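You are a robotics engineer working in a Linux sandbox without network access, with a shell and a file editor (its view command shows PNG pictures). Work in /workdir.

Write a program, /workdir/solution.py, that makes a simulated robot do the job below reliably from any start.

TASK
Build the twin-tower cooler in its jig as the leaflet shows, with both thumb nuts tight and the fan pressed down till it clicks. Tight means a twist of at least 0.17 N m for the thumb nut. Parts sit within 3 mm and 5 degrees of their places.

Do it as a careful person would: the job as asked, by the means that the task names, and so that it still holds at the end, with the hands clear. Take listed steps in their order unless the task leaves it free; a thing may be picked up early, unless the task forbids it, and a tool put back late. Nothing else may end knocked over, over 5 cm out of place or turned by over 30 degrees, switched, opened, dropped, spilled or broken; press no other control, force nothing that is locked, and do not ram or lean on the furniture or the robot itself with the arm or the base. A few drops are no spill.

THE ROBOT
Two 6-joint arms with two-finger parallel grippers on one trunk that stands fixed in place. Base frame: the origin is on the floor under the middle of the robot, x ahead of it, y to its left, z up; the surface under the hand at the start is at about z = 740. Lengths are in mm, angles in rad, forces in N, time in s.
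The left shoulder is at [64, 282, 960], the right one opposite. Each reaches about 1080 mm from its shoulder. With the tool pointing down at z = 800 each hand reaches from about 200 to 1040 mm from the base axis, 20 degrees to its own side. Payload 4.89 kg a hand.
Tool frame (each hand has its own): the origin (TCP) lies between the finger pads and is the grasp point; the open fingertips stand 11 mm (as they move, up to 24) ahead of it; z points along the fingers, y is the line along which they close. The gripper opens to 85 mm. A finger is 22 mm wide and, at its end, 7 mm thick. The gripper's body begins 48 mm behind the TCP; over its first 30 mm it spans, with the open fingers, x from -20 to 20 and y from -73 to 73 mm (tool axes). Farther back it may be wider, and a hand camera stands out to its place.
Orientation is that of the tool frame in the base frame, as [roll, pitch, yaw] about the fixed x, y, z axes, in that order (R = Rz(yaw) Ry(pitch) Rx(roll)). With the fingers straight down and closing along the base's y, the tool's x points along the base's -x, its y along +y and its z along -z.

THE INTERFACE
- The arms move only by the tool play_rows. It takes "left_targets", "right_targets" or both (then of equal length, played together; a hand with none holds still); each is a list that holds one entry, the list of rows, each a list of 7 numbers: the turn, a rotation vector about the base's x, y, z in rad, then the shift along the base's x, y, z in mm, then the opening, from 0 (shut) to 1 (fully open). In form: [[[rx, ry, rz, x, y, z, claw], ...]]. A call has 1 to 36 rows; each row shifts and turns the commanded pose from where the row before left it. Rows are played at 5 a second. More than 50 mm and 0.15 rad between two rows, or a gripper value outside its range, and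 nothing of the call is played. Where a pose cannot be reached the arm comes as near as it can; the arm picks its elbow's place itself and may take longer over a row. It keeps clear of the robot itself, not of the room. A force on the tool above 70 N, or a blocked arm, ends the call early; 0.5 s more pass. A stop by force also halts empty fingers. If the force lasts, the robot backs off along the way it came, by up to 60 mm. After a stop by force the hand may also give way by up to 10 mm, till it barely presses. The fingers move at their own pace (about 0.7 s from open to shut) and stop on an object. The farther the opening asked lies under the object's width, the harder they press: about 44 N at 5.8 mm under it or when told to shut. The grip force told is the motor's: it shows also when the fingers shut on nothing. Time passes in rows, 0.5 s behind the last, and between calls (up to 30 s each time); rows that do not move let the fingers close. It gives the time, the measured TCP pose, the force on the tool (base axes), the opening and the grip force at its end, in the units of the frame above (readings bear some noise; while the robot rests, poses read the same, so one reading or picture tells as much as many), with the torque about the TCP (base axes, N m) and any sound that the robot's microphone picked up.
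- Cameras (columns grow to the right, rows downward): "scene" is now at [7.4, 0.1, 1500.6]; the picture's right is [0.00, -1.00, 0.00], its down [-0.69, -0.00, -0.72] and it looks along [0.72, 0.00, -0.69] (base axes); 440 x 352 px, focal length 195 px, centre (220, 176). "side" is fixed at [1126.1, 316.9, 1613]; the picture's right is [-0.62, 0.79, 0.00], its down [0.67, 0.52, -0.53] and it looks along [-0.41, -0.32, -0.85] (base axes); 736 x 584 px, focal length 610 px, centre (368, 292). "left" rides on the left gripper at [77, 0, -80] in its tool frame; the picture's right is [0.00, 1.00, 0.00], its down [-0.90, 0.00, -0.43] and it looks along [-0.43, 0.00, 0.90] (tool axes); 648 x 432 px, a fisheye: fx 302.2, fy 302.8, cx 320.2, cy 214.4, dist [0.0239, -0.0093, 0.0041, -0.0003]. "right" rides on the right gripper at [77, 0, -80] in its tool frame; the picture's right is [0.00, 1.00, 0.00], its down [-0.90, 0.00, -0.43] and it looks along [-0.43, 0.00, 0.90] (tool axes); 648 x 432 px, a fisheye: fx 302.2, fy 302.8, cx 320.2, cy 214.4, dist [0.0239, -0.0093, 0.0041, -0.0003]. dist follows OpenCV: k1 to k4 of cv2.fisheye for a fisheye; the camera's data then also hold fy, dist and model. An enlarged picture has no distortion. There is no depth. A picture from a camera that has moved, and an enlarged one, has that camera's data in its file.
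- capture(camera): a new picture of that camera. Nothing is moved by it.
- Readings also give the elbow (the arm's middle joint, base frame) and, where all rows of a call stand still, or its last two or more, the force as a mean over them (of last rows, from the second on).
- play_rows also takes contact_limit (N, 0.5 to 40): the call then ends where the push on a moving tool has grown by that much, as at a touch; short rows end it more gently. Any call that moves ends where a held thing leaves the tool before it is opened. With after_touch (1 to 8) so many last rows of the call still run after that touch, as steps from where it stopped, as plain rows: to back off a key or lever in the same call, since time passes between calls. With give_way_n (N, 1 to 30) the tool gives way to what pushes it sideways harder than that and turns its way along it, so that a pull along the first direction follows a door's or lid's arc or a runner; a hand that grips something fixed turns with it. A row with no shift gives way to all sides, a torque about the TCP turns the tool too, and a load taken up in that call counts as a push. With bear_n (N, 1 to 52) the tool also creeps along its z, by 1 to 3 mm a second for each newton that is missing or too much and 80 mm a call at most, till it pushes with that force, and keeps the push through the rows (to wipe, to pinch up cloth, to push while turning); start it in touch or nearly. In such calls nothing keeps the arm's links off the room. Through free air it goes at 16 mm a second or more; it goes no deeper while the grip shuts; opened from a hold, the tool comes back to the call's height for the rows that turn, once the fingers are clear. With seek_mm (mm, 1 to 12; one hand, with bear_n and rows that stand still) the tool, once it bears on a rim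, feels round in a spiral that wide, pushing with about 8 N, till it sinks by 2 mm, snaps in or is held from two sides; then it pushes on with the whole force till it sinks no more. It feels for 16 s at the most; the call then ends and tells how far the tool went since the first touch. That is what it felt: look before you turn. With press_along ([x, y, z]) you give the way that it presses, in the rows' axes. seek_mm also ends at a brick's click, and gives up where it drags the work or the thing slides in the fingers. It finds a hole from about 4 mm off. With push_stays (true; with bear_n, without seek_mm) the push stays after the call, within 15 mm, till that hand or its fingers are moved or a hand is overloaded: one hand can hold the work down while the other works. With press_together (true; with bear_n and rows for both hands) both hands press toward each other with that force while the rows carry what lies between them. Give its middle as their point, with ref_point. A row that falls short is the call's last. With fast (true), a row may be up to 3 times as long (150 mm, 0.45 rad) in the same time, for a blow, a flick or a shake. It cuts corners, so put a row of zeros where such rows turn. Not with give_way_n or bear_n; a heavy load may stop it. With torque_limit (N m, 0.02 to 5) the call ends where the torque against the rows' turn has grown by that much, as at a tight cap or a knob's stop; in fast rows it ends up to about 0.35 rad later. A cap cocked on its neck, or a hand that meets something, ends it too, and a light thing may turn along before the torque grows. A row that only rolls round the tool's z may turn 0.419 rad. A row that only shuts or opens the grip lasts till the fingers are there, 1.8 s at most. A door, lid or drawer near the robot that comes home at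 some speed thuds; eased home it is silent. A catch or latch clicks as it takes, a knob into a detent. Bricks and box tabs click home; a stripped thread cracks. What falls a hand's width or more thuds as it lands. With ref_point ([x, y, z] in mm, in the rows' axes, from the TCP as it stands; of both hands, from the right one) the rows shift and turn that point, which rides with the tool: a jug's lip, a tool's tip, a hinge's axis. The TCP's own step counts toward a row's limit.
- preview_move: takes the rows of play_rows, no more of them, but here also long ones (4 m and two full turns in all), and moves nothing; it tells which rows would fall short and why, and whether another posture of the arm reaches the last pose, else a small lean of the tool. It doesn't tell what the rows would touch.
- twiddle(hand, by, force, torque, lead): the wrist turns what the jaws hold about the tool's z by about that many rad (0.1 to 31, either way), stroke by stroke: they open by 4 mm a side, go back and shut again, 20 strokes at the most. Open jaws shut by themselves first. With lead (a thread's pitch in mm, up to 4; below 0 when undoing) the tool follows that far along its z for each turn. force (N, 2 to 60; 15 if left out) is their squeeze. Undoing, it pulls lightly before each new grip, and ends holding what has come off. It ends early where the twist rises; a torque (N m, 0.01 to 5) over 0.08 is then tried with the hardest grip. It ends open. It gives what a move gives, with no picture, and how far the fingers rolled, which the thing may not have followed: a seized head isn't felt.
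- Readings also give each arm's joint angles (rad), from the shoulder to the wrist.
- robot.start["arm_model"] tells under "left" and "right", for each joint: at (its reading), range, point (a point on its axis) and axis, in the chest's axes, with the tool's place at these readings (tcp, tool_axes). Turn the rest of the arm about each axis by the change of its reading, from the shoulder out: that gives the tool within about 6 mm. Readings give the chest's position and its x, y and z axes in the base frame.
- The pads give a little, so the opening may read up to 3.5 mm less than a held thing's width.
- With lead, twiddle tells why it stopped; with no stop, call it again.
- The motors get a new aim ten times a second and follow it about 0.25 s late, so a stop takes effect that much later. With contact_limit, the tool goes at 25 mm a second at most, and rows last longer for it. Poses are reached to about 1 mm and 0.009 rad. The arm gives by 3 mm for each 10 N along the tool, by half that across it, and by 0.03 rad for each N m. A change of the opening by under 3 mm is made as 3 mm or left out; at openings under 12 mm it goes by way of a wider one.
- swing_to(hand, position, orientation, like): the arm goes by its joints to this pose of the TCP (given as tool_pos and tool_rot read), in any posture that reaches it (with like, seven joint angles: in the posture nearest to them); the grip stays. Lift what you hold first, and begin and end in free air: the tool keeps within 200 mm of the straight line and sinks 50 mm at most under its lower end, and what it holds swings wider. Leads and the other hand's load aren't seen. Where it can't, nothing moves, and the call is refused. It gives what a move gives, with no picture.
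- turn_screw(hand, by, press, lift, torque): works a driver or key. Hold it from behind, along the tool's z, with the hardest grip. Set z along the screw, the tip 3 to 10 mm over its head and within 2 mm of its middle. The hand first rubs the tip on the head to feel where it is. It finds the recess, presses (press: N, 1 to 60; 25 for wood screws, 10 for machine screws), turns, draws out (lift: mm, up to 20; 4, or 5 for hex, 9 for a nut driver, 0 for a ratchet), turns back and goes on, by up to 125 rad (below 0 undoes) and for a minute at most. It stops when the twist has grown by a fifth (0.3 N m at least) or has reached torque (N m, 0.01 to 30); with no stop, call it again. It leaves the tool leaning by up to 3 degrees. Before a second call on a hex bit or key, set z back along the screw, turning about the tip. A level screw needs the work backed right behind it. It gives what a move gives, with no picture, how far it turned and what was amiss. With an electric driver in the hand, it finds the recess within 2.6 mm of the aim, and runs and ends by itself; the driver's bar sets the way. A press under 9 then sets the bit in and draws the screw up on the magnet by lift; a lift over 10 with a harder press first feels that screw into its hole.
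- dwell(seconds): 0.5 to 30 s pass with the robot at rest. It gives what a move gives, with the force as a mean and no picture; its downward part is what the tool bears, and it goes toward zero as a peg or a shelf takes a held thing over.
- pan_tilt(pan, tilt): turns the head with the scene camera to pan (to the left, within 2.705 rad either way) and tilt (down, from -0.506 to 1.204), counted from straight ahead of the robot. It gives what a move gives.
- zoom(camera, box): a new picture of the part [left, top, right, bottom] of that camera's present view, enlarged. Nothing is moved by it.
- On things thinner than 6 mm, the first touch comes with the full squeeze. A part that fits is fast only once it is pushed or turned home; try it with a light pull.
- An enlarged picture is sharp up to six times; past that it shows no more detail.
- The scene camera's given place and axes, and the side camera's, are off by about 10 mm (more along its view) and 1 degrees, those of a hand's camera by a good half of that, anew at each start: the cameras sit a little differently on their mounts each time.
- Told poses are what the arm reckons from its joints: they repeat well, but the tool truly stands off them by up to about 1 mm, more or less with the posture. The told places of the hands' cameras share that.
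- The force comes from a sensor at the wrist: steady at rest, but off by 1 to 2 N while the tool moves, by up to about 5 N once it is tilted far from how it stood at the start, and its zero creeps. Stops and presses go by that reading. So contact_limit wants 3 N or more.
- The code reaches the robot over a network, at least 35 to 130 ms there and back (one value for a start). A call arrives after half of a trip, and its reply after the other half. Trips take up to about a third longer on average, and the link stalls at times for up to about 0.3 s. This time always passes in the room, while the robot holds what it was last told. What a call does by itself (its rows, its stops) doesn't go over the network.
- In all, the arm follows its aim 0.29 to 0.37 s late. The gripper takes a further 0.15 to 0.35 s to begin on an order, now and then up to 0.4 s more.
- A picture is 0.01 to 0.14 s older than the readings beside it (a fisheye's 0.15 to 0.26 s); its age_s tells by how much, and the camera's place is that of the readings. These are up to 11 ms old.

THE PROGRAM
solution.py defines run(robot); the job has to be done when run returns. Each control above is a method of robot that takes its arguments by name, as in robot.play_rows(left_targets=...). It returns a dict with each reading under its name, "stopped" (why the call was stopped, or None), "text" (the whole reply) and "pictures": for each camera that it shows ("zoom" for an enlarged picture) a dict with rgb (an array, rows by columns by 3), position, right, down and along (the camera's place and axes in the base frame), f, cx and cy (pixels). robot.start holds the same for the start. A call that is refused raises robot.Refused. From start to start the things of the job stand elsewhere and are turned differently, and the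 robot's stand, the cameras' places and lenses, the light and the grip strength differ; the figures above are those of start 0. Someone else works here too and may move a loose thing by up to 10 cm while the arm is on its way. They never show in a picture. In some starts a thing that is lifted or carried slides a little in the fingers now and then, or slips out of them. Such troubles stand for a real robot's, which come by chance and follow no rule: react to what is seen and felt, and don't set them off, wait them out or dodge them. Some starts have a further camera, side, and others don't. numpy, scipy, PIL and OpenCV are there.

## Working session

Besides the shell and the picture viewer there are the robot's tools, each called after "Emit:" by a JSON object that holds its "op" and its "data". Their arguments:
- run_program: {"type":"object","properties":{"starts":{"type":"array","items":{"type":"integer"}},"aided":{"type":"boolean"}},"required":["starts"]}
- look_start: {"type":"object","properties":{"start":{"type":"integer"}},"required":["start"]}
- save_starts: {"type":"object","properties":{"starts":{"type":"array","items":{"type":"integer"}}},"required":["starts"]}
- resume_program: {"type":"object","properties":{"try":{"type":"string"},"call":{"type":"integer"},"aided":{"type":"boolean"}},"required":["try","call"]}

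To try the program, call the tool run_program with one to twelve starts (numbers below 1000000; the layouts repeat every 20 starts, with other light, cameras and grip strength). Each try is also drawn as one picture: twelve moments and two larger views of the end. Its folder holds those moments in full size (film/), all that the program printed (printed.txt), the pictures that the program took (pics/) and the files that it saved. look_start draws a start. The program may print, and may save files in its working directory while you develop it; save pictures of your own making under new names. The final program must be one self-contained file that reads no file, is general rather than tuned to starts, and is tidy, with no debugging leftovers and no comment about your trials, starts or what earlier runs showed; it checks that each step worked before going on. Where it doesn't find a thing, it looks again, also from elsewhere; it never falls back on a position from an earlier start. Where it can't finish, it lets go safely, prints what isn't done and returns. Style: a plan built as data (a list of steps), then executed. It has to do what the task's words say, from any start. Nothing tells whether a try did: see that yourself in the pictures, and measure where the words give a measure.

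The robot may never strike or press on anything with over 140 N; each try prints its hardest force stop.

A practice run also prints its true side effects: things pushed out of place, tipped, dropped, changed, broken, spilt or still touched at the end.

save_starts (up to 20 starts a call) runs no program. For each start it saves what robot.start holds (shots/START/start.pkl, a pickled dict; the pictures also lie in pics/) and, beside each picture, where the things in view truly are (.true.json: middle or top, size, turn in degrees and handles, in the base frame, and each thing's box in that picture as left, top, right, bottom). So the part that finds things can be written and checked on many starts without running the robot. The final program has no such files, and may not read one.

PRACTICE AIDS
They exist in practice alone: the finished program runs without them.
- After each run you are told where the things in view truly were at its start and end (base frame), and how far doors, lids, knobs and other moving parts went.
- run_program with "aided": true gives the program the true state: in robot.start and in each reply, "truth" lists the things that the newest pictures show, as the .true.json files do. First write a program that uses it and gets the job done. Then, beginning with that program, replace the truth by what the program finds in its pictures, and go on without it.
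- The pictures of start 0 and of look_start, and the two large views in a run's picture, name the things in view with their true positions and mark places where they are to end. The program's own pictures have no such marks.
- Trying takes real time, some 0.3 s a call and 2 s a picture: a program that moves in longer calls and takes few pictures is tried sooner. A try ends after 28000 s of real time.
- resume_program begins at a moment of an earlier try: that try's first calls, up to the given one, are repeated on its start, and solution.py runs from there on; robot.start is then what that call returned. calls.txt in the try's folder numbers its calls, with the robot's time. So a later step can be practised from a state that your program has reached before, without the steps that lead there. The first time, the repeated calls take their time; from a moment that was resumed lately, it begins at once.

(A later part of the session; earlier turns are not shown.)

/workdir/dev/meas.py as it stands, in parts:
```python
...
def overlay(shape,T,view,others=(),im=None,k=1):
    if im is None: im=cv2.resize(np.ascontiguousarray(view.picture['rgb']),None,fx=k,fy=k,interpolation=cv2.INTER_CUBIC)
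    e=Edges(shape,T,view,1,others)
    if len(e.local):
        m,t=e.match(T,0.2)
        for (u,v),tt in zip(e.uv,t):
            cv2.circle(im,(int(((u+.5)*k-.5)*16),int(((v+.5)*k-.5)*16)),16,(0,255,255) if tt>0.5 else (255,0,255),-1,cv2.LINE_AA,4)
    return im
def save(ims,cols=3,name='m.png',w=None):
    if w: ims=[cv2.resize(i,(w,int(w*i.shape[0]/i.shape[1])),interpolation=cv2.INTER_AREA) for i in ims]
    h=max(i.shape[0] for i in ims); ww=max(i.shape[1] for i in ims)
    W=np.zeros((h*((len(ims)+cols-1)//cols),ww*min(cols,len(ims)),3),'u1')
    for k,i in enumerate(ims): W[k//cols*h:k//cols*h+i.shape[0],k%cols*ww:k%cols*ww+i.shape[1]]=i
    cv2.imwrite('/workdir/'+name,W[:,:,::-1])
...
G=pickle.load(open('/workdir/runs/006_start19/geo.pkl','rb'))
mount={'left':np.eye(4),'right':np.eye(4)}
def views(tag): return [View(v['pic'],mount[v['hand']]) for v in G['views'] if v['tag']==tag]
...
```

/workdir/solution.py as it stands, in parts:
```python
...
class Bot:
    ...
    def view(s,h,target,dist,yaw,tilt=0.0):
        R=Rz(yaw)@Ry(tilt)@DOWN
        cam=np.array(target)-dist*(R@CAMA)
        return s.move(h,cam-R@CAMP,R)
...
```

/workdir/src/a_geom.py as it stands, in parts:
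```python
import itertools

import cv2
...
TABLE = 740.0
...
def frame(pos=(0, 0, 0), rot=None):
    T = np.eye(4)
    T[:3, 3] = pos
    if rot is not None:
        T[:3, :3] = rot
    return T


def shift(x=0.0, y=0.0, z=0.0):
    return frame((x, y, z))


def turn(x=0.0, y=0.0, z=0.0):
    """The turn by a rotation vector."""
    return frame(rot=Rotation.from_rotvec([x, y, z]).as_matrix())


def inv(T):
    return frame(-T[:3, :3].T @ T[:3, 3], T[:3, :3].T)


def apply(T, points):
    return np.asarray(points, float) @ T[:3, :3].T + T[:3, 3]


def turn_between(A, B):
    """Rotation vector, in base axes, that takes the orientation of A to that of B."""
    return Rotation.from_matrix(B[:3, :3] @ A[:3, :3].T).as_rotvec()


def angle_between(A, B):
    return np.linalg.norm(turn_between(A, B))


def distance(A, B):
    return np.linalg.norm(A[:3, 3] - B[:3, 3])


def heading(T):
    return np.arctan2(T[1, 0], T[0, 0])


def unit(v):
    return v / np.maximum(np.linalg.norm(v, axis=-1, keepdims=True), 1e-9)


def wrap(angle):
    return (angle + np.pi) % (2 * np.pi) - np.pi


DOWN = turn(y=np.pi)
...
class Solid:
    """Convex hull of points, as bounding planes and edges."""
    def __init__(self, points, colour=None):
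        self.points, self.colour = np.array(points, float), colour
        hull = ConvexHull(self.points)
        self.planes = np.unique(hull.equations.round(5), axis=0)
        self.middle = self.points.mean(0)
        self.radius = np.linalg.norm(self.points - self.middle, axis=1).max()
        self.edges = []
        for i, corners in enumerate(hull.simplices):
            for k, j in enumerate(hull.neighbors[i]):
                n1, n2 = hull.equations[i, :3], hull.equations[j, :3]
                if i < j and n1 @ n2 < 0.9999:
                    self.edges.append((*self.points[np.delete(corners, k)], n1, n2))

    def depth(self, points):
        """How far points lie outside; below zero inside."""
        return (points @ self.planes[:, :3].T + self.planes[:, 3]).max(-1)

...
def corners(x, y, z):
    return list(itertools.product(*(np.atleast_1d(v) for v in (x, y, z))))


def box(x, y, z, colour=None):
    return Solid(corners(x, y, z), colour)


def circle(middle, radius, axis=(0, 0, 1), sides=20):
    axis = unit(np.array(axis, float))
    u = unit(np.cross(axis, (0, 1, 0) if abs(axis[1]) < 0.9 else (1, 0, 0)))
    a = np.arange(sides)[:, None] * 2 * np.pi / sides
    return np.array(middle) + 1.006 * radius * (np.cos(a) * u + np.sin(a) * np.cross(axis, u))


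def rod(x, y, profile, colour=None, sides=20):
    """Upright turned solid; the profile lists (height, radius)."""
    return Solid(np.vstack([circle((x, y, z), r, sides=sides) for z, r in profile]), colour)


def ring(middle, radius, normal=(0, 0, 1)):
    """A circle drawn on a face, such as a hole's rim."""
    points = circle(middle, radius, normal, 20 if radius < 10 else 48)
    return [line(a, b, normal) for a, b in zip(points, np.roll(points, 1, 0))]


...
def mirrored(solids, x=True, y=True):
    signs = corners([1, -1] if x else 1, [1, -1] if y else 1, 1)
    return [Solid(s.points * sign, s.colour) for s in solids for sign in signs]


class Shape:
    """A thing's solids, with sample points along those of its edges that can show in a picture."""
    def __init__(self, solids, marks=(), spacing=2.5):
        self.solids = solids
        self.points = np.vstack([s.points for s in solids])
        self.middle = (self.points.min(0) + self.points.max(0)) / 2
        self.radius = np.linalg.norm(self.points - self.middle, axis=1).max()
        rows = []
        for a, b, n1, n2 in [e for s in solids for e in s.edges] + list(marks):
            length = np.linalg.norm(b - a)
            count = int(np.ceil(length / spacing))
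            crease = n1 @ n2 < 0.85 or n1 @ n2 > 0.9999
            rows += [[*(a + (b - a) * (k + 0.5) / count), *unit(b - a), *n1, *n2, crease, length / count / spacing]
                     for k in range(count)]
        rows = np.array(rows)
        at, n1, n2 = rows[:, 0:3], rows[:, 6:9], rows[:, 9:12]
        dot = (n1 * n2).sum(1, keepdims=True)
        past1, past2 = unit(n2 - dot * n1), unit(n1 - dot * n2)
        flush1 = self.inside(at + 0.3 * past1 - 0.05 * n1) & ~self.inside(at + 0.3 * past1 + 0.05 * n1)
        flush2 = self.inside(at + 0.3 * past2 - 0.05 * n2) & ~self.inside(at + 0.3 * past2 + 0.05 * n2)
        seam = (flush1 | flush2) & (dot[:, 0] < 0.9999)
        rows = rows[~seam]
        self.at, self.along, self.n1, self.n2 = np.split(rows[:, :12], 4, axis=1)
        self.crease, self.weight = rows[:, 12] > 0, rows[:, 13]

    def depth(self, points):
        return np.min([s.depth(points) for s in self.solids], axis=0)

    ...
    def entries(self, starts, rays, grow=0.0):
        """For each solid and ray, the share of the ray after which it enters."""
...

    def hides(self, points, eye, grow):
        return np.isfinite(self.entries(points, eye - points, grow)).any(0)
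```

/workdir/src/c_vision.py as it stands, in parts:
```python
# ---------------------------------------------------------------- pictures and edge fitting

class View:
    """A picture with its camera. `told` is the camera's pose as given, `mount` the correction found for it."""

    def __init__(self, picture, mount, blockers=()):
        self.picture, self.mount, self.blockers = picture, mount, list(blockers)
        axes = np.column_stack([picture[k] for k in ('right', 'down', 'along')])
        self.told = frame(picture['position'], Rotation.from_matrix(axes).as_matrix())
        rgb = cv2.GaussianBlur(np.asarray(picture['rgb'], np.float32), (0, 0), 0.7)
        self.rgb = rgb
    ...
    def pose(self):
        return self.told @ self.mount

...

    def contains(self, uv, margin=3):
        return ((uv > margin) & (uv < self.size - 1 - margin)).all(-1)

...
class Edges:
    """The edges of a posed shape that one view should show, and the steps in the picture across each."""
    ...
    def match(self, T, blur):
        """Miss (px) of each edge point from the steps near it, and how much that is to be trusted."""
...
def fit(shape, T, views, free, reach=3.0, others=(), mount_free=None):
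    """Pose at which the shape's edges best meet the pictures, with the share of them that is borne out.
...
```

```bash
cd /workdir; python3 - <<'EOF'
s=open('src/a_geom.py').read()
s=s.replace('''        self.solids = solids
        self.points = np.vstack''','''        self.solids, self.marks = solids, list(marks)
        self.points = np.vstack''').replace("for e in s.edges] + list(marks):","for e in s.edges] + self.marks:")
s=s.replace('''    def hides(self, points, eye, grow):
        return np.isfinite(self.entries(points, eye - points, grow)).any(0)
''','''    def hides(self, points, eye, grow):
        return np.isfinite(self.entries(points, eye - points, grow)).any(0)

    def gap(self, points, far):
        """Least distance of the points from the shape, or `far` if that is less."""
        points = points[np.linalg.norm(points - self.middle, axis=1) < self.radius + far]
        for solid in self.solids if len(points) else ():
            near = ((points > solid.low - far) & (points < solid.high + far)).all(1)
            if near.any():
                far = min(far, solid.depth(points[near]).min())
            if far < 0:
                break
        return far


def joined(posed):
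    """One shape from several, each given with its pose."""
    return Shape([Solid(apply(T, s.points), s.colour) for shape, T in posed for s in shape.solids],
                 [(*apply(T, m[:2]), *np.array(m[2:]) @ T[:3, :3].T) for shape, T in posed for m in shape.marks])


def clearance(shape, T, others, far):
    """Least gap between a posed shape and other posed shapes, or `far` if that is less."""
    for other, U in others:
        if far >= 0 and np.linalg.norm(apply(T, shape.middle) - apply(U, other.middle)) < shape.radius + other.radius + far:
            far = other.gap(apply(inv(U) @ T, shape.at), far)
            far = shape.gap(apply(inv(T) @ U, other.at), far) if far >= 0 else far
    return far
''')
s=s.replace('''        self.middle = self.points.mean(0)
        self.radius = np.linalg.norm(self.points - self.middle, axis=1).max()
        self.edges = []''','''        self.low, self.high, self.middle = self.points.min(0), self.points.max(0), self.points.mean(0)
        self.radius = np.linalg.norm(self.points - self.middle, axis=1).max()
        self.edges = []''')
s=s.replace("import itertools\n","import functools\nimport itertools\n")
open('src/a_geom.py','w').write(s)
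EOF
cat > src/b_models.py <<'EOF'
# ---------------------------------------------------------------- the things; origin under their middle

def slotted_posts(y, foot, top, colour):
    """Two facing posts, each a back wall and three teeth, that guide the legs of two pipes."""
    across = (y - 23, y + 23)
    solids = [Solid(corners((50.8, 59.1), across, (foot, top - 3)) + corners((53.1, 59.1), across, top), colour)]
    for low, high in ((-23, -15.4), (-6.6, 6.6), (15.4, 23)):
        narrow = (y + low + 1.8 * (low > -23), y + high - 1.8 * (high < 23))
        solids.append(Solid(corners((39, 50.8), (y + low, y + high), (foot, top - 3)) + corners((39, 50.8), narrow, top), colour))
    return mirrored(solids, y=False)


def grooved_plate(floor, grooved, ridge, colour):
    """Plate of the base or the clamp, with two grooves from height `grooved` to `ridge`."""
    return [box((-18, 18), (-44, 44), (floor, grooved), colour),
            *(box((-18, 18), y, (grooved, ridge), colour) for y in ((-44, -16), (-6, 6), (16, 44)))]


def pin(foot, colour):
    return rod(0, 0, [(foot, 4), (foot + 7, 4), (foot + 10, 2.1)], colour)


def bent_tube(path, radius, colour):
    """Mitred tube along a path in the x-z plane."""
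    path = np.array(path, float)
    ways = unit(np.diff(path, axis=0))
    a = np.arange(16)[:, None] * np.pi / 8
    hoops = [at + 1.01 * radius * (np.cos(a) * np.cross(u + v, (0, 1, 0)) / (1 + u @ v) + np.sin(a) * (0, 1, 0))
             for at, u, v in zip(path, [ways[0], *ways], [*ways, ways[-1]])]
    return [Solid(np.vstack(pair), colour) for pair in zip(hoops, hoops[1:])]


class Kind:
    """A sort of thing. `pinches` lists (point, closing axis, width), `turns` how many yaws look alike."""

    def __init__(self, name, shape, pinches=(), turns=2):
        self.name, self.shape, self.pinches = name, shape, pinches
        self.alike = [turn(z=2 * np.pi * k / turns) for k in range(turns)]
        self.height = shape.points[:, 2].max()


X, Y, Z = np.eye(3)
JIG = Kind('jig', Shape([
    box((-79.8, 79.8), (-61.9, 61.9), (0, 10), 'red'), *slotted_posts(0, 10, 54, 'red'),
    *mirrored([Solid(corners((18.6, 26), (30, 42), (10, 12.8)) + corners((20.9, 26), (30, 42), 16), 'red')]),
    *mirrored([Solid(corners((-14, 14), (44.6, 52), (10, 12.8)) + corners((-14, 14), (46.9, 52), 16), 'red')], x=False),
    *mirrored([box((76.5, 100), (-9.8, 9.8), (0, 13.6))], y=False)]))
BASE = Kind('grooved base', Shape([
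    *grooved_plate(0, 5.5, 10, 'copper'), *mirrored([rod(0, 33, [(10, 3), (28.2, 3), (29, 2.2)])], x=False)]),
    [((0, 0, 20), Y, 72)])
PIPE = Kind('heat pipe', Shape([
    *bent_tube([(-46, 0, 98.6), (-46, 0, 12.7), (-37.3, 0, 4), (37.3, 0, 4), (46, 0, 12.7), (46, 0, 98.6)], 4, 'copper'),
    *mirrored([rod(46, 0, [(98.6, 4), (108, 1.8)], 'copper', 16)], y=False)]),
    [((x, 0, 82), X, 8) for x in (-46, 46)])
CLAMP = Kind('clamp block', Shape(
    [*grooved_plate(10, 3, 0, 'pale'), pin(10, 'pale')], ring((0, 33, 10), 3.4) + ring((0, -33, 10), 3.4)),
    [((0, 0, 14), Y, 8)])
NUT = Kind('thumb nut', Shape([rod(0, 0, [(0, 7.5), (12, 7.5)], 'brass'), rod(0, 0, [(12, 11.8), (22, 11.8)], 'brass', 32)]),
           [((0, 0, 17), turn(z=a)[:3, 1], 23.6) for a in np.arange(12) * np.pi / 12], 24)
PACK = Kind('fin pack', Shape(
    [box((-25, 25), (-27.6, 27.6), (0, 30), 'pale')], ring((0, 11, 30), 5.7) + ring((0, -11, 30), 5.7)),
    [((0, 0, 18), Y, 56), ((0, 0, 18), X, 50)])
COVER = Kind('tower cover', Shape([box((-25, 25), (-28, 28), (0, 14), 'blue')]), [((0, 0, 8), Y, 56), ((0, 0, 8), X, 50)])
FAN = Kind('fan', Shape(
    [box((-19, 19), (-30, 30), (24, 84), 'black'), rod(0, 0, [(0, 10), (24, 10)], 'black'), box((-7, 7), (-13, 13), (84, 106), 'orange')],
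    ring((19, 0, 54), 27.7, X) + ring((-19, 0, 54), 27.7, -X)),
    [((0, 0, 95), Y, 26), ((0, 0, 54), Y, 60)])
HOLDER = Kind('pipe holder', Shape([
    box((-64, 64), (-58, 58), (0, 8), 'pale'), *slotted_posts(33, 8, 40, 'pale'), *slotted_posts(-33, 8, 40, 'pale')]))
REST = Kind('fan rest', Shape([box((-36, 36), (-36, 36), (0, 16), 'pale'), pin(16, 'pale')]), turns=4)


def fingertip(width):
    """How far the fingertips stand ahead of the TCP at an opening."""
    return np.sqrt(57.15 ** 2 - (width / 2 - 5.3) ** 2) - 32.5


@functools.lru_cache(None)
def gripper(width):
    """The hand with its camera and wrist, in the tool frame, at an opening."""
    y, tip, pivot = width / 2, fingertip(width), -64 - 0.26 * width
    knuckle = corners((-13.5, 13.5), (y + 5, y + 31), tip - 45)
    finger = [box((-11, 11), (y, y + 7.5), (tip - 37.5, tip)),
              Solid(corners((-7, 7), (y + 7.5, y + 14), tip - 6) + knuckle),
              Solid(knuckle + corners((-19.5, 19.5), (y + 1, y + 14), tip - 46) + corners((-19.5, 19.5), (8, 20), -85)
                    + corners((-13.5, 13.5), 63 + 0.05 * width, (pivot - 6, pivot + 6)))]
    return Shape([*mirrored(finger, x=False), box((-20, 20), (-20, 20), (-101, -48)), box((-20, 20), (-42, 42), (-110, -80)),
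                  rod(0, 0, [(-101, 38), (-190, 42)], sides=8), box((-56, -37), (-16, 16), (-120, -82)),
                  box((38, 98), (-14, 14), (-118, -82)), rod(0, 0, [(-190, 60), (-300, 60)], sides=8)], spacing=4)


EOF
cat > dev/t1.py <<'EOF'
import time; t=time.time()
exec(open('/workdir/dev/meas.py').read())
print(time.time()-t)
T,m=pickle.load(open('dev/cal2.pkl','rb')); mount['left'][:]=m['left']
print(sorted(set((v['tag'],v['hand']) for v in G['views'])))
V=[View(v['pic'],mount['left']) for v in G['views'] if v['tag']=='jig' and v['hand']=='left']
T,q=fit(JIG.shape,T,V,[5,5,1,.005,.005,.1],mount_free=[5,5,5,.01,.01,.01]); print(T,q,mount['left'])
ims=[overlay(JIG.shape,T,V[0])]
for K,tag,c,y,pre in ((BASE,'grooved base',(558,263),27,np.eye(4)),(CLAMP,'clamp block',(473,210),163,np.eye(4)),(NUT,'thumb nut',(526,-55),0,np.eye(4)),(FAN,'tower fan',(485,86),175,shift(z=19)@turn(y=np.pi/2)@shift(z=-53)),(HOLDER,'pipe holder',(696,405),-103,np.eye(4))):
    V=views(tag); U=shift(c[0],c[1],740)@turn(z=np.radians(y))@pre
    U,q=fit(K.shape,U,V,[5,5,1,0,0,.1],reach=8); print(tag,U[:3,3],np.degrees(heading(U)),q,len(K.shape.at))
    ims.append(overlay(K.shape,U,V[1]))
for y in (-44,22):
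    P,q=fit(PIPE.shape,U@shift(0,y,8),V,[2,2,1,.01,.01,.02],others=[(HOLDER.shape,U)]); print(inv(U)@P,q)
    overlay(PIPE.shape,P,V[1],[(HOLDER.shape,U)],im=ims[-1])
save(ims)
t=time.time(); g=gripper(30); print(time.time()-t,len(g.at))
t=time.time()
for a in range(0,91,10): print(a,clearance(g,shift(0,33,43+fingertip(30))@turn(z=np.radians(a))@DOWN,[(JIG.shape,np.eye(4)),(PIPE.shape,shift(0,11,15.5)),(PIPE.shape,shift(0,-11,15.5))],15))
print(time.time()-t)
EOF
python3 dev/t1.py
```

```text
0.8406691551208496
[('clamp block', 'left'), ('fan rest', 'left'), ('fin pack', 'right'), ('grooved base', 'left'), ('jig', 'left'), ('pipe holder', 'left'), ('thumb nut', 'left'), ('tower cover', 'right'), ('tower fan', 'left')]
[[ -0.     1.     0.   678.72]
 [ -1.    -0.    -0.   150.22]
 [ -0.    -0.     1.   738.83]
 [  0.     0.     0.     1.  ]] 0.7795730186256862 [[ 1.   -0.01 -0.01 -0.45]
 [ 0.01  1.    0.01 -3.32]
 [ 0.01 -0.01  1.   -1.18]
 [ 0.    0.    0.    1.  ]]
grooved base [556.66 262.9  739.32] 26.499177939736903 0.7737259746861914 846
clamp block [471.76 210.87 739.32] 163.12004636214752 0.7949358441823573 566
thumb nut [524.79 -54.36 738.97] 2.732274233909829 0.7987896677696634 332
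tower fan [536.56  81.64 757.65] 174.7818036551679 0.5971767294262238 832
pipe holder [694.64 405.1  739.13] -103.15687459575746 0.7049567314420873 2040
[[  1.    -0.    -0.     0.08]
 [  0.     1.    -0.01 -44.07]
 [  0.     0.01   1.     7.98]
 [  0.     0.     0.     1.  ]] 0.7278127679808918
[[ 1.   -0.   -0.    0.07]
 [ 0.    1.   -0.01 22.02]
 [ 0.    0.01  1.    7.82]
 [ 0.    0.    0.    1.  ]] 0.7387971430177789
0.03444337844848633 1922
0 15
10 15
20 9.25584515423063
30 1.7764611545915443
40 0.47609284459933576
50 -3.159053694009117
60 -10.764915290455164
70 -10.801653543271058
80 -3.4910479751905115
90 1.3146391999999878
0.019548654556274414
```

View /workdir/m.png

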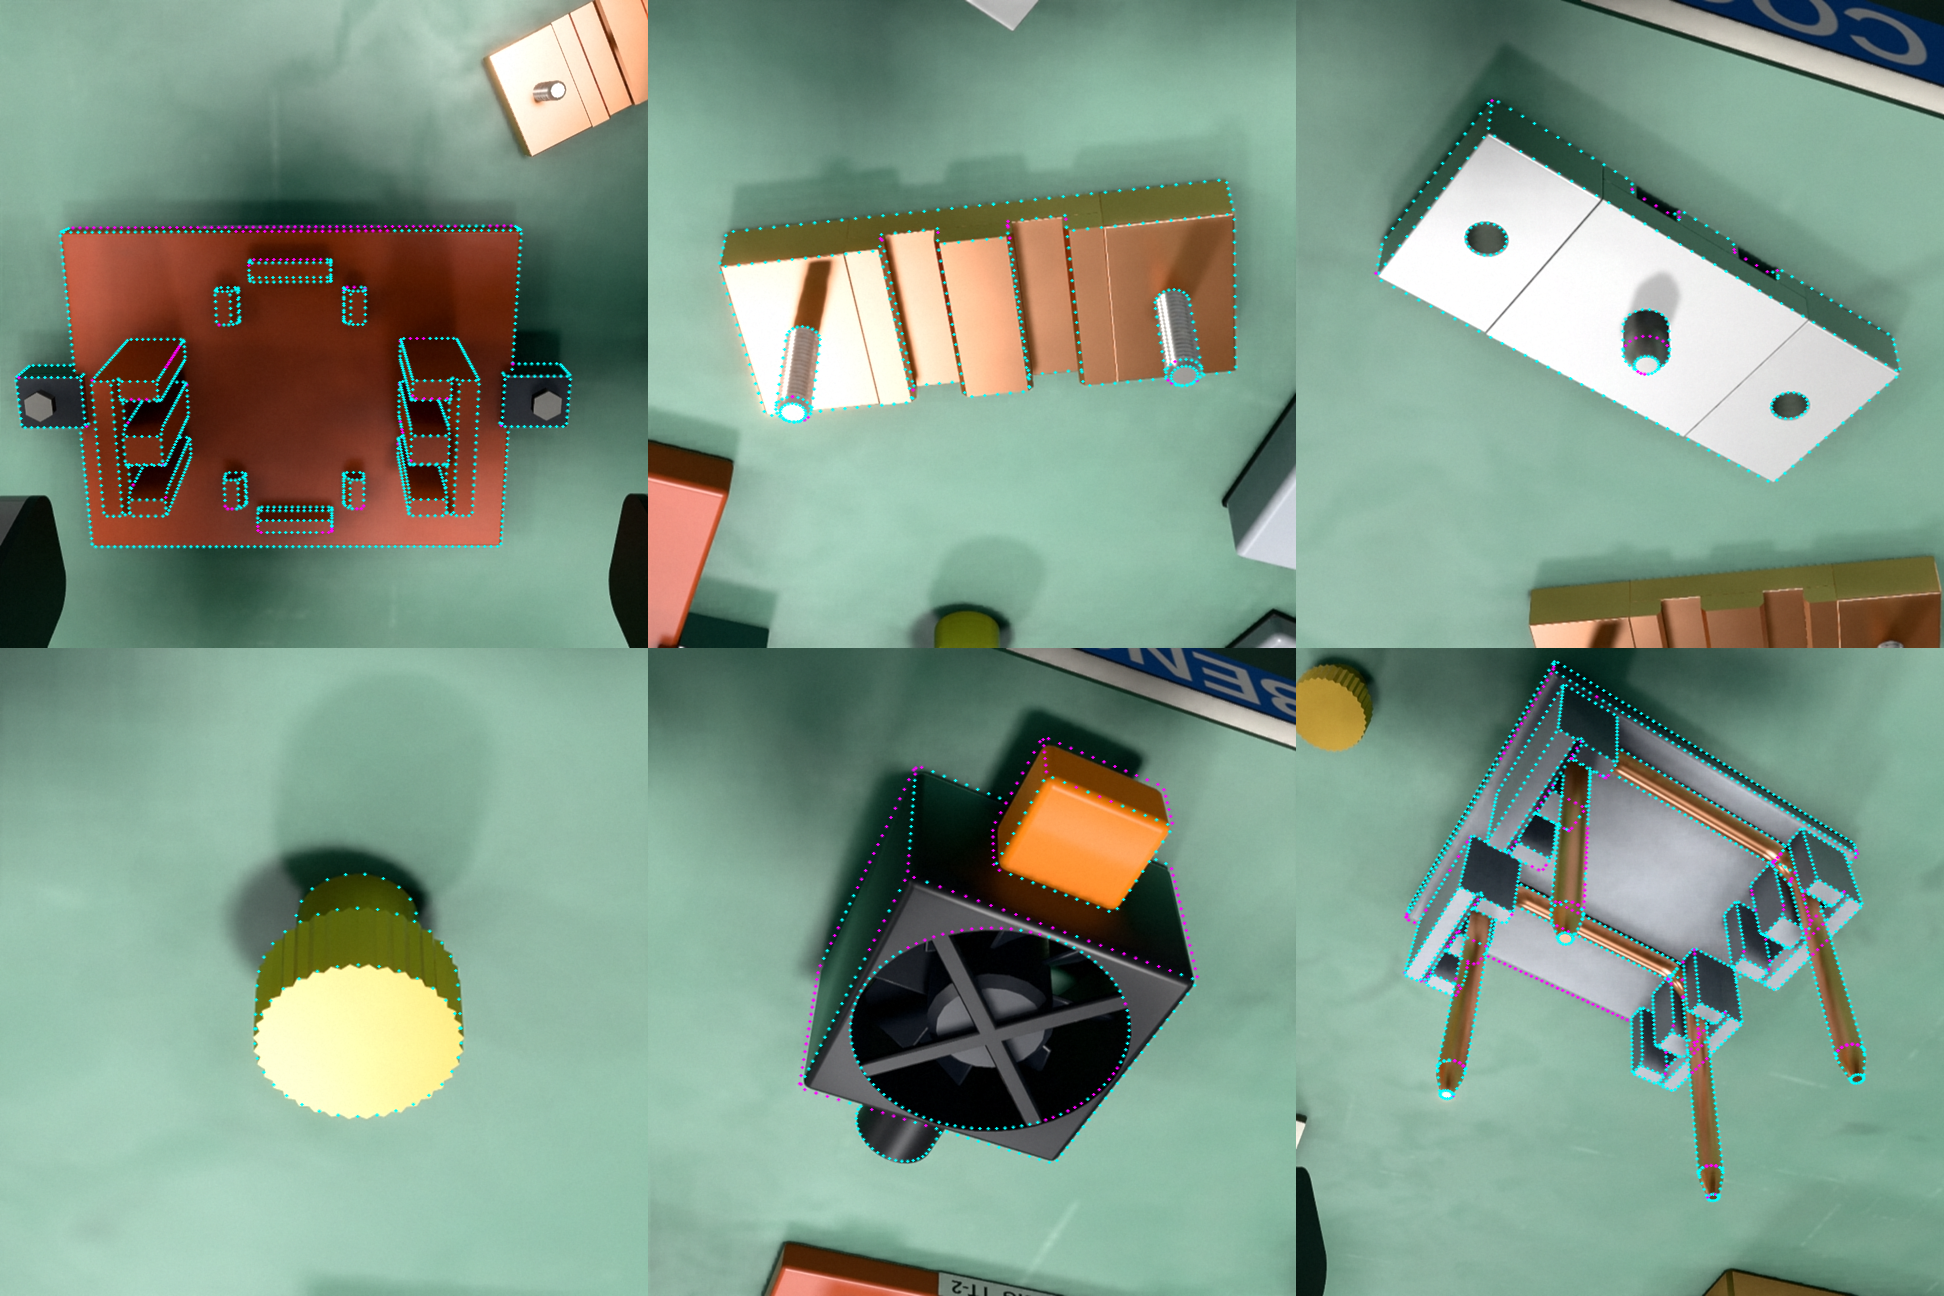

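```bash
cd /workdir; python3 - <<'EOF'
s=open('src/b_models.py').read()
s=s.replace("[box((-19, 19), (-30, 30), (24, 84), 'black'), rod(0, 0, [(0, 10), (24, 10)], 'black'), box((-7, 7), (-13, 13), (84, 106), 'orange')],\n    ring((19, 0, 54), 27.7, X) + ring((-19, 0, 54), 27.7, -X)),",
"[box((-18.8, 18.8), (-29.7, 29.7), (24.3, 83.7), 'black'), rod(0, 0, [(0, 10), (24.3, 10)], 'black'),\n     box((-6.6, 6.6), (-12.6, 12.6), (83.7, 105.6), 'orange')], ring((18.9, 0, 54), 27.7, X) + ring((-18.9, 0, 54), 27.7, -X)),")
open('src/b_models.py','w').write(s)
s=open('src/c_vision.py').read()
old=s[s.index('class View:'):s.index('    def contains(')]
new='''def camera_pose(picture):
    axes = np.column_stack([picture[k] for k in ('right', 'down', 'along')])
    return frame(picture['position'], Rotation.from_matrix(axes).as_matrix())


def project(lens, pose, points):
    q = apply(inv(pose), points)
    xy = q[..., :2] / np.maximum(q[..., 2:], 1e-3)
    if lens.get('model') == 'fisheye':
        r = np.maximum(np.linalg.norm(xy, axis=-1, keepdims=True), 1e-9)
        a = np.arctan(r)
        xy = xy / r * a * np.polyval([*np.array(lens['dist'])[::-1], 1], a * a)
    return xy * [lens['f'], lens.get('fy', lens['f'])] + [lens['cx'] - 0.5, lens['cy'] - 0.5]


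class View:
    """A picture with its camera. `told` is the camera's pose as given, `mount` the correction found for it."""

    def __init__(self, picture, mount, blockers=()):
        self.picture, self.mount, self.blockers = picture, mount, list(blockers)
        self.told = camera_pose(picture)
        rgb = cv2.GaussianBlur(np.asarray(picture['rgb'], np.float32), (0, 0), 0.7)
        self.rgb = rgb
        r, g, b = np.moveaxis(np.log(rgb + 25), 2, 0)
        self.features = np.dstack([(r + 2 * g + b) / 4, 1.2 * (r - g), 0.8 * (b - g)])
        self.size = np.array(rgb.shape[1::-1])

    @property
    def pose(self):
        return self.told @ self.mount

    def project(self, points):
        return project(self.picture, self.pose, points)

'''
s=s.replace(old,new).replace('# ---------------------------------------------------------------- pictures and edge fitting\n\n','# ---------------------------------------------------------------- pictures and edge fitting\n\n')
open('src/c_vision.py','w').write(s+'\n\n')
EOF
cat > src/e_arm.py <<'EOF'
# ---------------------------------------------------------------- the arms

def stance(T):
    """A tool pose as six numbers: its turn away from pointing down, and its place."""
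    return np.r_[turn_between(DOWN, T), T[:3, 3]]


def between(A, B, step=40.0):
    """Poses from A to B, one row apart, that never wind the wrist through a half turn."""
    a, b = stance(A), stance(B)
    count = int(max(1, np.ceil(distance(A, B) / step), np.ceil(np.linalg.norm((b - a)[:3]) / 0.14)))
    return [shift(*s[3:]) @ turn(*s[:3]) @ DOWN for s in np.linspace(a, b, count + 1)[1:]]


def raised(T, by):
    return shift(z=by) @ T


class Arm:
    """One arm with its gripper and camera; `readings` is shared by both arms."""

    def __init__(self, robot, readings, side):
        self.robot, self.readings, self.side = robot, readings, side
        self.offset, self.mount = np.zeros(3), np.eye(4)
        self.opening = 85.0
        self.lens = robot.start['pictures'][side]
        self.eye = inv(self.pose) @ camera_pose(self.lens)

    def read(self, name):
        return np.array(self.readings[f'{self.side}_{name}'], float)

    @property
    def pose(self):
        return frame(self.read('tool_pos') - self.offset, Rotation.from_euler('xyz', self.read('tool_rot')).as_matrix())

    @property
    def width(self):
        return float(self.read('gripper_width'))

    def call(self, control, **arguments):
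        reply = getattr(self.robot, control)(**arguments)
        self.readings.update(reply)
        return reply

    def row(self, spin=(0, 0, 0), way=(0, 0, 0)):
        return [*map(float, spin), *map(float, way), float(np.clip(self.opening / 85, 0, 1))]

    def rows(self, goals, step=40.0, start=None):
        poses = [self.pose if start is None else start]
        for goal in goals:
            poses += between(poses[-1], goal, step)
        return [self.row(turn_between(A, B), (B - A)[:3, 3]) for A, B in zip(poses, poses[1:])]

    def play(self, rows, **options):
        for first in range(0, len(rows), 36):
            reply = self.call('play_rows', **{f'{self.side}_targets': [rows[first:first + 36]]}, **options)
            if reply['stopped']:
                break
        return reply

    def go(self, *goals, step=40.0):
        return self.play(self.rows(goals, step) + [self.row()] * 2)

    def feel(self, *goals, step=5.0, limit=8.0):
        """Move gently, and stop at a touch."""
        return self.play(self.rows(goals, step), contact_limit=limit)

    def grip(self, opening):
        self.opening = opening
        self.play([self.row()])
        self.play([self.row()] * 2)

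    def reaches(self, *goals):
        reply = self.robot.preview_move(**{f'{self.side}_targets': [self.rows(goals, 400)[:36]]})
        return not reply.get(f'{self.side} hand would fall short')

    def look(self, points):
        """An enlarged picture of the place where these points are."""
        uv = project(self.lens, self.pose @ self.eye @ self.mount, points)
        size = np.array(self.lens['rgb'].shape[1::-1])
        half = np.minimum(np.maximum(np.ptp(uv, axis=0).max() / 2 + 12, 54), size / 2)
        middle = np.clip((uv.min(0) + uv.max(0)) / 2, half, size - half)
        reply = self.call('zoom', camera=self.side, box=[int(v) for v in (*(middle - half), *(middle + half))])
        return View(reply['pictures']['zoom'], self.mount, [(gripper(round(self.width)), self.pose)])


EOF
cat > dev/dbg.py <<'EOF'
import pickle, time
np.set_printoptions(precision=2,suppress=True,linewidth=170)
def overlay(shape,T,view,others=(),im=None):
    if im is None: im=np.ascontiguousarray(view.picture['rgb']).copy()
    e=Edges(shape,T,view,1,others)
    if len(e.local):
        m,t=e.match(T,0.2)
        for (u,v),tt in zip(e.uv,t):
            cv2.circle(im,(int(u*16),int(v*16)),16,(0,255,255) if tt>0.5 else (255,0,255),-1,cv2.LINE_AA,4)
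    return im
NPIC=[0]
def show(tag,view,*posed):
    im=None
    for i,(s,T) in enumerate(posed): im=overlay(s,T,view,posed[:i]+posed[i+1:],im)
    NPIC[0]+=1; cv2.imwrite(f'v{NPIC[0]:03d}_{tag.replace(" ","_")}.jpg',im[:,:,::-1])
def P6(T): return f'{T[:3,3]} {np.degrees(Rotation.from_matrix(T[:3,:3]).as_rotvec())}'
LOG=open('log.txt','a')
def log(*a): print(*a,file=LOG,flush=True)
_call=Arm.call
def call(self,control,**a):
    t=time.time(); r=_call(self,control,**a)
    opts={k:v for k,v in a.items() if not k.endswith('targets')}; n=len(a.get(self.side+'_targets',[[]])[0])
    if control!='zoom':
        log(f'  [{r.get("time_s")}] {self.side} {control} n={n} {opts} -> {stance(self.pose)[3:]} {np.degrees(stance(self.pose)[:3])} F{self.read("contact_force")} M{self.read("ft_torque")} w{self.width} g{self.read("grasp_force")} ({time.time()-t:.1f}s)',r['stopped'] or '',{k:v for k,v in r.items() if not k.startswith(('left_','right_','chest','head','text','time_s','stopped','pictures','truth'))} or '')
    return r
Arm.call=call
EOF
cat > dev/exp1.py <<'EOF'
def tool_at(point, yaw, width, bite):
    return shift(*point) @ turn(z=yaw) @ DOWN @ shift(z=bite - fingertip(width))
def aimed(arm, point, dist, yaw, tilt):
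    R = turn(z=yaw) @ turn(y=tilt) @ DOWN
    cam = (R @ arm.eye)
    return shift(*(np.array(point) - dist * cam[:3, 2] - cam[:3, 3])) @ R
def calibrate(arm, jig):
    views, raw = [], []
    for dist, yaw, tilt in ((380, 0, 0.3), (270, 1.2, 0.1), (260, 0, -0.2), (270, -1.2, 0.1)):
        arm.go(aimed(arm, jig[:3, 3] + [0, 0, 20], dist, yaw, tilt))
        views.append(arm.look(apply(jig, JIG.shape.points))); raw.append(arm.pose)
    for reach in (10, 3):
        jig, q = fit(JIG.shape, jig, views, [10, 10, 2, .003, .003, .1], reach=reach, mount_free=[5, 5, 5, .01, .01, .01])
    A = np.vstack([np.hstack([np.eye(3), -T[:3, :3]]) for T in raw] + [0.1 * np.eye(3, 6)])
    b = np.hstack([T[:3, 3] - v.told[:3, 3] for T, v in zip(raw, views)] + [np.zeros(3)])
    x = np.linalg.lstsq(A, b, rcond=None)[0]; arm.offset = x[:3]; arm.eye[:3, 3] = x[3:]
    log('cal', arm.side, P6(jig), q, 'mount', P6(arm.mount), 'offset/eye', x)
    show('cal', views[1], (JIG.shape, jig))
    return jig
def best_yaw(T, axis, prefer=0):
    a = T[:3, :3] @ axis; y = np.arctan2(-a[0], a[1])
    return min((y, wrap(y + np.pi)), key=lambda v: abs(v - prefer))
def travel(arm, goal, z=930):
    p = arm.pose; z = max(z, p[2, 3], goal[2, 3])
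    arm.go(raised(p, z - p[2, 3]), raised(goal, z - goal[2, 3]), goal)
def pick(arm, kind, T, pinch, bite, others=(), slack=10):
    point, axis, width = pinch
    arm.opening = min(85, width + slack)
    def grasp(T): return tool_at(apply(T, point), 0 if kind is NUT else best_yaw(T, axis), width, bite)
    travel(arm, raised(grasp(T), 65))
    v = arm.look(apply(T, kind.shape.points))
    T2, q = fit(kind.shape, T, [v], [5, 5, .5, 0, 0, 0 if kind is NUT else .1] if kind is not PIPE else [3,3,.3,.01,.01,.05], reach=5, others=others)
    log('pick', kind.name, P6(inv(T) @ T2), q); show('pick ' + kind.name, v, (kind.shape, T2), *others)
    G = grasp(T2)
    arm.feel(raised(G, 45), G)
    arm.grip(max(0, width - 8))
    return inv(G) @ T2
def hover(arm, kind, held, W, seat, entry):
    best = min((seat @ A for A in kind.alike), key=lambda S: angle_between(DOWN, W['jig'] @ S @ inv(held)) if kind is not NUT else abs(angle_between(turn(z=1.57)@DOWN, W['jig'] @ S @ inv(held))))
    travel(arm, raised(W['jig'] @ best @ inv(held), entry), 1000 if kind is PIPE else 930)
    asm = joined([(JIG.shape, np.eye(4))] + W['placed'])
    T = arm.pose @ held
    v = arm.look(np.vstack([apply(T, kind.shape.points), apply(W['jig'], asm.points)]))
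    R = np.kron(np.eye(2), arm.pose[:3, :3])
    T2, q = fit(kind.shape, T, [v], R @ np.diag([2, 1, 1, .01, .03, 0 if kind is NUT else .03]), reach=4, others=[(asm, W['jig'])])
    J, qj = fit(asm, W['jig'], [v], [1, 1, .7, .002, .002, .01], reach=3, others=[(kind.shape, T2)])
    log('hover', kind.name, 'in hand moved', P6(inv(T) @ T2), round(q, 2), 'jig moved', P6(inv(W['jig']) @ J), round(qj, 2))
    show('hover ' + kind.name, v, (kind.shape, T2), (asm, J))
    held = inv(arm.pose) @ T2
    return J @ best @ inv(held), best, J
def place(arm, kind, held, W, seat, entry, width, release=True):
    goal, best, J = hover(arm, kind, held, W, seat, entry)
    arm.go(raised(goal, entry + 4), raised(goal, entry))
    log('  lateral', (arm.pose - goal)[:3, 3], np.degrees(turn_between(arm.pose, goal)))
    r = arm.feel(raised(goal, -2), step=3)
    log('  placed', kind.name, 'off goal', (arm.pose - goal)[:3, 3], r['stopped'])
    if not release: return goal
    arm.grip(min(85, width + 10))
    arm.go(raised(arm.pose, 70))
    asm = joined([(JIG.shape, np.eye(4))] + W['placed'])
    v = arm.look(apply(W['jig'], np.vstack([asm.points, apply(best, kind.shape.points)])))
    J, qj = fit(asm, J, [v], [1, 1, .7, .002, .002, .01], reach=3, others=[(kind.shape, J @ best)])
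    T2, q = fit(kind.shape, J @ best, [v], [2, 2, 2, .02, .02, .03], reach=4, others=[(asm, J)])
    log('  verify', P6(inv(J @ best) @ T2), round(q, 2), round(qj, 2)); show('verify ' + kind.name, v, (kind.shape, T2), (asm, J))
    W['placed'].append((kind.shape, best))
def truth_of(start, name, z=TABLE):
    return [shift(t['centre'][0], t['centre'][1], z) @ turn(z=np.radians(t['yaw'])) for t in start['truth'] if t['name'] == name]
EOF
cat > dev/run1.py <<'EOF'
def run(robot):
    R = dict(robot.start); L, Rt = Arm(robot, R, 'left'), Arm(robot, R, 'right')
    log(str(robot.start['truth'])[:300])
    start = {'truth': robot.start['truth'] if isinstance(robot.start['truth'], list) else robot.start['truth']['things']}
    jig = shift(679, 150, 740) @ turn(z=-np.pi / 2)
    L.go(shift(430, 500, 1080) @ DOWN)
    calibrate(Rt, jig); Rt.go(shift(430, -450, 1080) @ DOWN)
    jig = calibrate(L, jig); z = jig[2, 3]
    W = {'jig': jig, 'placed': []}
    held = pick(L, BASE, truth_of(start, 'grooved base', z)[0], BASE.pinches[0], 7)
    place(L, BASE, held, W, shift(z=10), 16, 72)
    holder = truth_of(start, 'pipe holder', z)[0]
    for P, y in zip(truth_of(start, 'u-shaped heat pipe', z + 8), (11, -11)):
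        held = pick(L, PIPE, P, PIPE.pinches[0], 12, [(HOLDER.shape, holder)])
        L.feel(raised(L.pose, 45))
        place(L, PIPE, held, W, shift(0, y, 15.5), 47, 8)
    held = pick(L, CLAMP, truth_of(start, 'clamp block', z)[0], CLAMP.pinches[0], 3)
    place(L, CLAMP, held, W, shift(z=20), 28, 8)
    held = pick(L, NUT, truth_of(start, 'thumb nut', z)[0], NUT.pinches[0], 4)
    goal = place(L, NUT, held, W, shift(0, 33, 30), 18, 24, release=False)
    pickle.dump(dict(W=W, start=start, goal=goal, R={k: v for k, v in R.items() if k != 'pictures'}, arms={a.side: (a.offset, a.mount, a.eye, a.lens, a.opening) for a in (L, Rt)}), open('state.pkl', 'wb'))
EOF
cat src/a_geom.py src/b_models.py src/c_vision.py src/e_arm.py dev/dbg.py dev/exp1.py dev/run1.py > solution.py; python3 -c "exec(open('solution.py').read())"; rm -f log.txt
```

```text
(no output)
```

Emit:
{"op": "run_program", "data": {"starts": [19], "aided": true}}

```text
start 19: the program crashed; ended at 151 s after 81 calls; force stops 0; side effects: tow nut0 is still touched; picture: runs/009_start19/film.png
truly, at the start (base frame, mm): grooved base middle [558.0, 263.0, 754.0], turned 27.0 degrees; clamp block middle [473.0, 210.0, 750.0], turned 163.0 degrees; u-shaped heat pipe middle [653.0, 415.0, 801.0], turned -103.0 degrees; u-shaped heat pipe middle [717.0, 400.0, 801.0], turned -103.0 degrees; fin pack middle [644.0, -3.0, 755.0], turned 102.0 degrees; fin pack middle [605.0, -168.0, 755.0], turned -48.0 degrees; fin pack middle [479.0, -146.0, 755.0], turned -82.0 degrees; fin pack middle [865.0, -195.0, 755.0], turned 131.0 degrees; tower cover middle [748.0, -71.0, 747.0], turned 46.0 degrees; tower cover middle [617.0, -298.0, 747.0], turned -6.0 degrees; thumb nut middle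 [656.0, 293.0, 751.0], turned 39.0 degrees; thumb nut middle [526.0, -55.0, 751.0], turned -25.0 degrees; tower fan middle [485.0, 86.0, 759.0], turned 175.0 degrees; fan rest middle [560.0, 365.0, 753.0], turned -90.0 degrees; pipe holder middle [696.0, 405.0, 760.0], turned -103.0 degrees
truly, at the end (base frame, mm): grooved base middle [680.0, 150.0, 765.0], turned 90.0 degrees; clamp block middle [680.0, 149.0, 770.0], turned -90.0 degrees; u-shaped heat pipe middle [690.0, 150.0, 809.0], turned -90.0 degrees; u-shaped heat pipe middle [668.0, 150.0, 809.0], turned -90.0 degrees; fin pack middle [644.0, -3.0, 755.0], turned 102.0 degrees; fin pack middle [605.0, -168.0, 755.0], turned -48.0 degrees; fin pack middle [479.0, -146.0, 755.0], turned -82.0 degrees; fin pack middle [865.0, -195.0, 755.0], turned 131.0 degrees; tower cover middle [748.0, -71.0, 747.0], turned 46.0 degrees; tower cover middle [617.0, -298.0, 747.0], turned -6.0 degrees; thumb nut middle [713.0, 149.0, 787.0], turned 134.0 degrees; thumb nut middle [526.0, -55.0, 751.0], turned -25.0 degrees; tower fan middle [485.0, 86.0, 759.0], turned 175.0 degrees; cooler leaflet middle [946.0, 84.0, 873.0], turned -99.0 degrees; pipe holder middle [696.0, 405.0, 760.0], turned -103.0 degrees; fan rest middle [560.0, 365.0, 753.0], turned -90.0 degrees
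Traceback (most recent call last):
  File "solution.py", line 642, in run
    pickle.dump(dict(W=W, start=start, goal=goal, R={k: v for k, v in R.items() if k != 'pictures'}, arms={a.side: (a.offset, a.mount, a.eye, a.lens, a.opening) for a in (L, Rt)}), open('state.pkl', 'wb'))
    ~~~~~~~~~~~^^^^^^^^^^^^^^^^^^^^^^^^^^^^^^^^^^^^^^^^^^^^^^^^^^^^^^^^^^^^^^^^^^^^^^^^^^^^^^^^^^^^^^^^^^^^^^^^^^^^^^^^^^^^^^^^^^^^^^^^^^^^^^^^^^^^^^^^^^^^^^^^^^^^^^^^^^^^^^^^^^^^^^^^^^^^^^^^^^^^^^^^^^^^^^
_pickle.PicklingError: Can't pickle <class '<run_path>.Shape'>: import of module '<run_path>' failed
```

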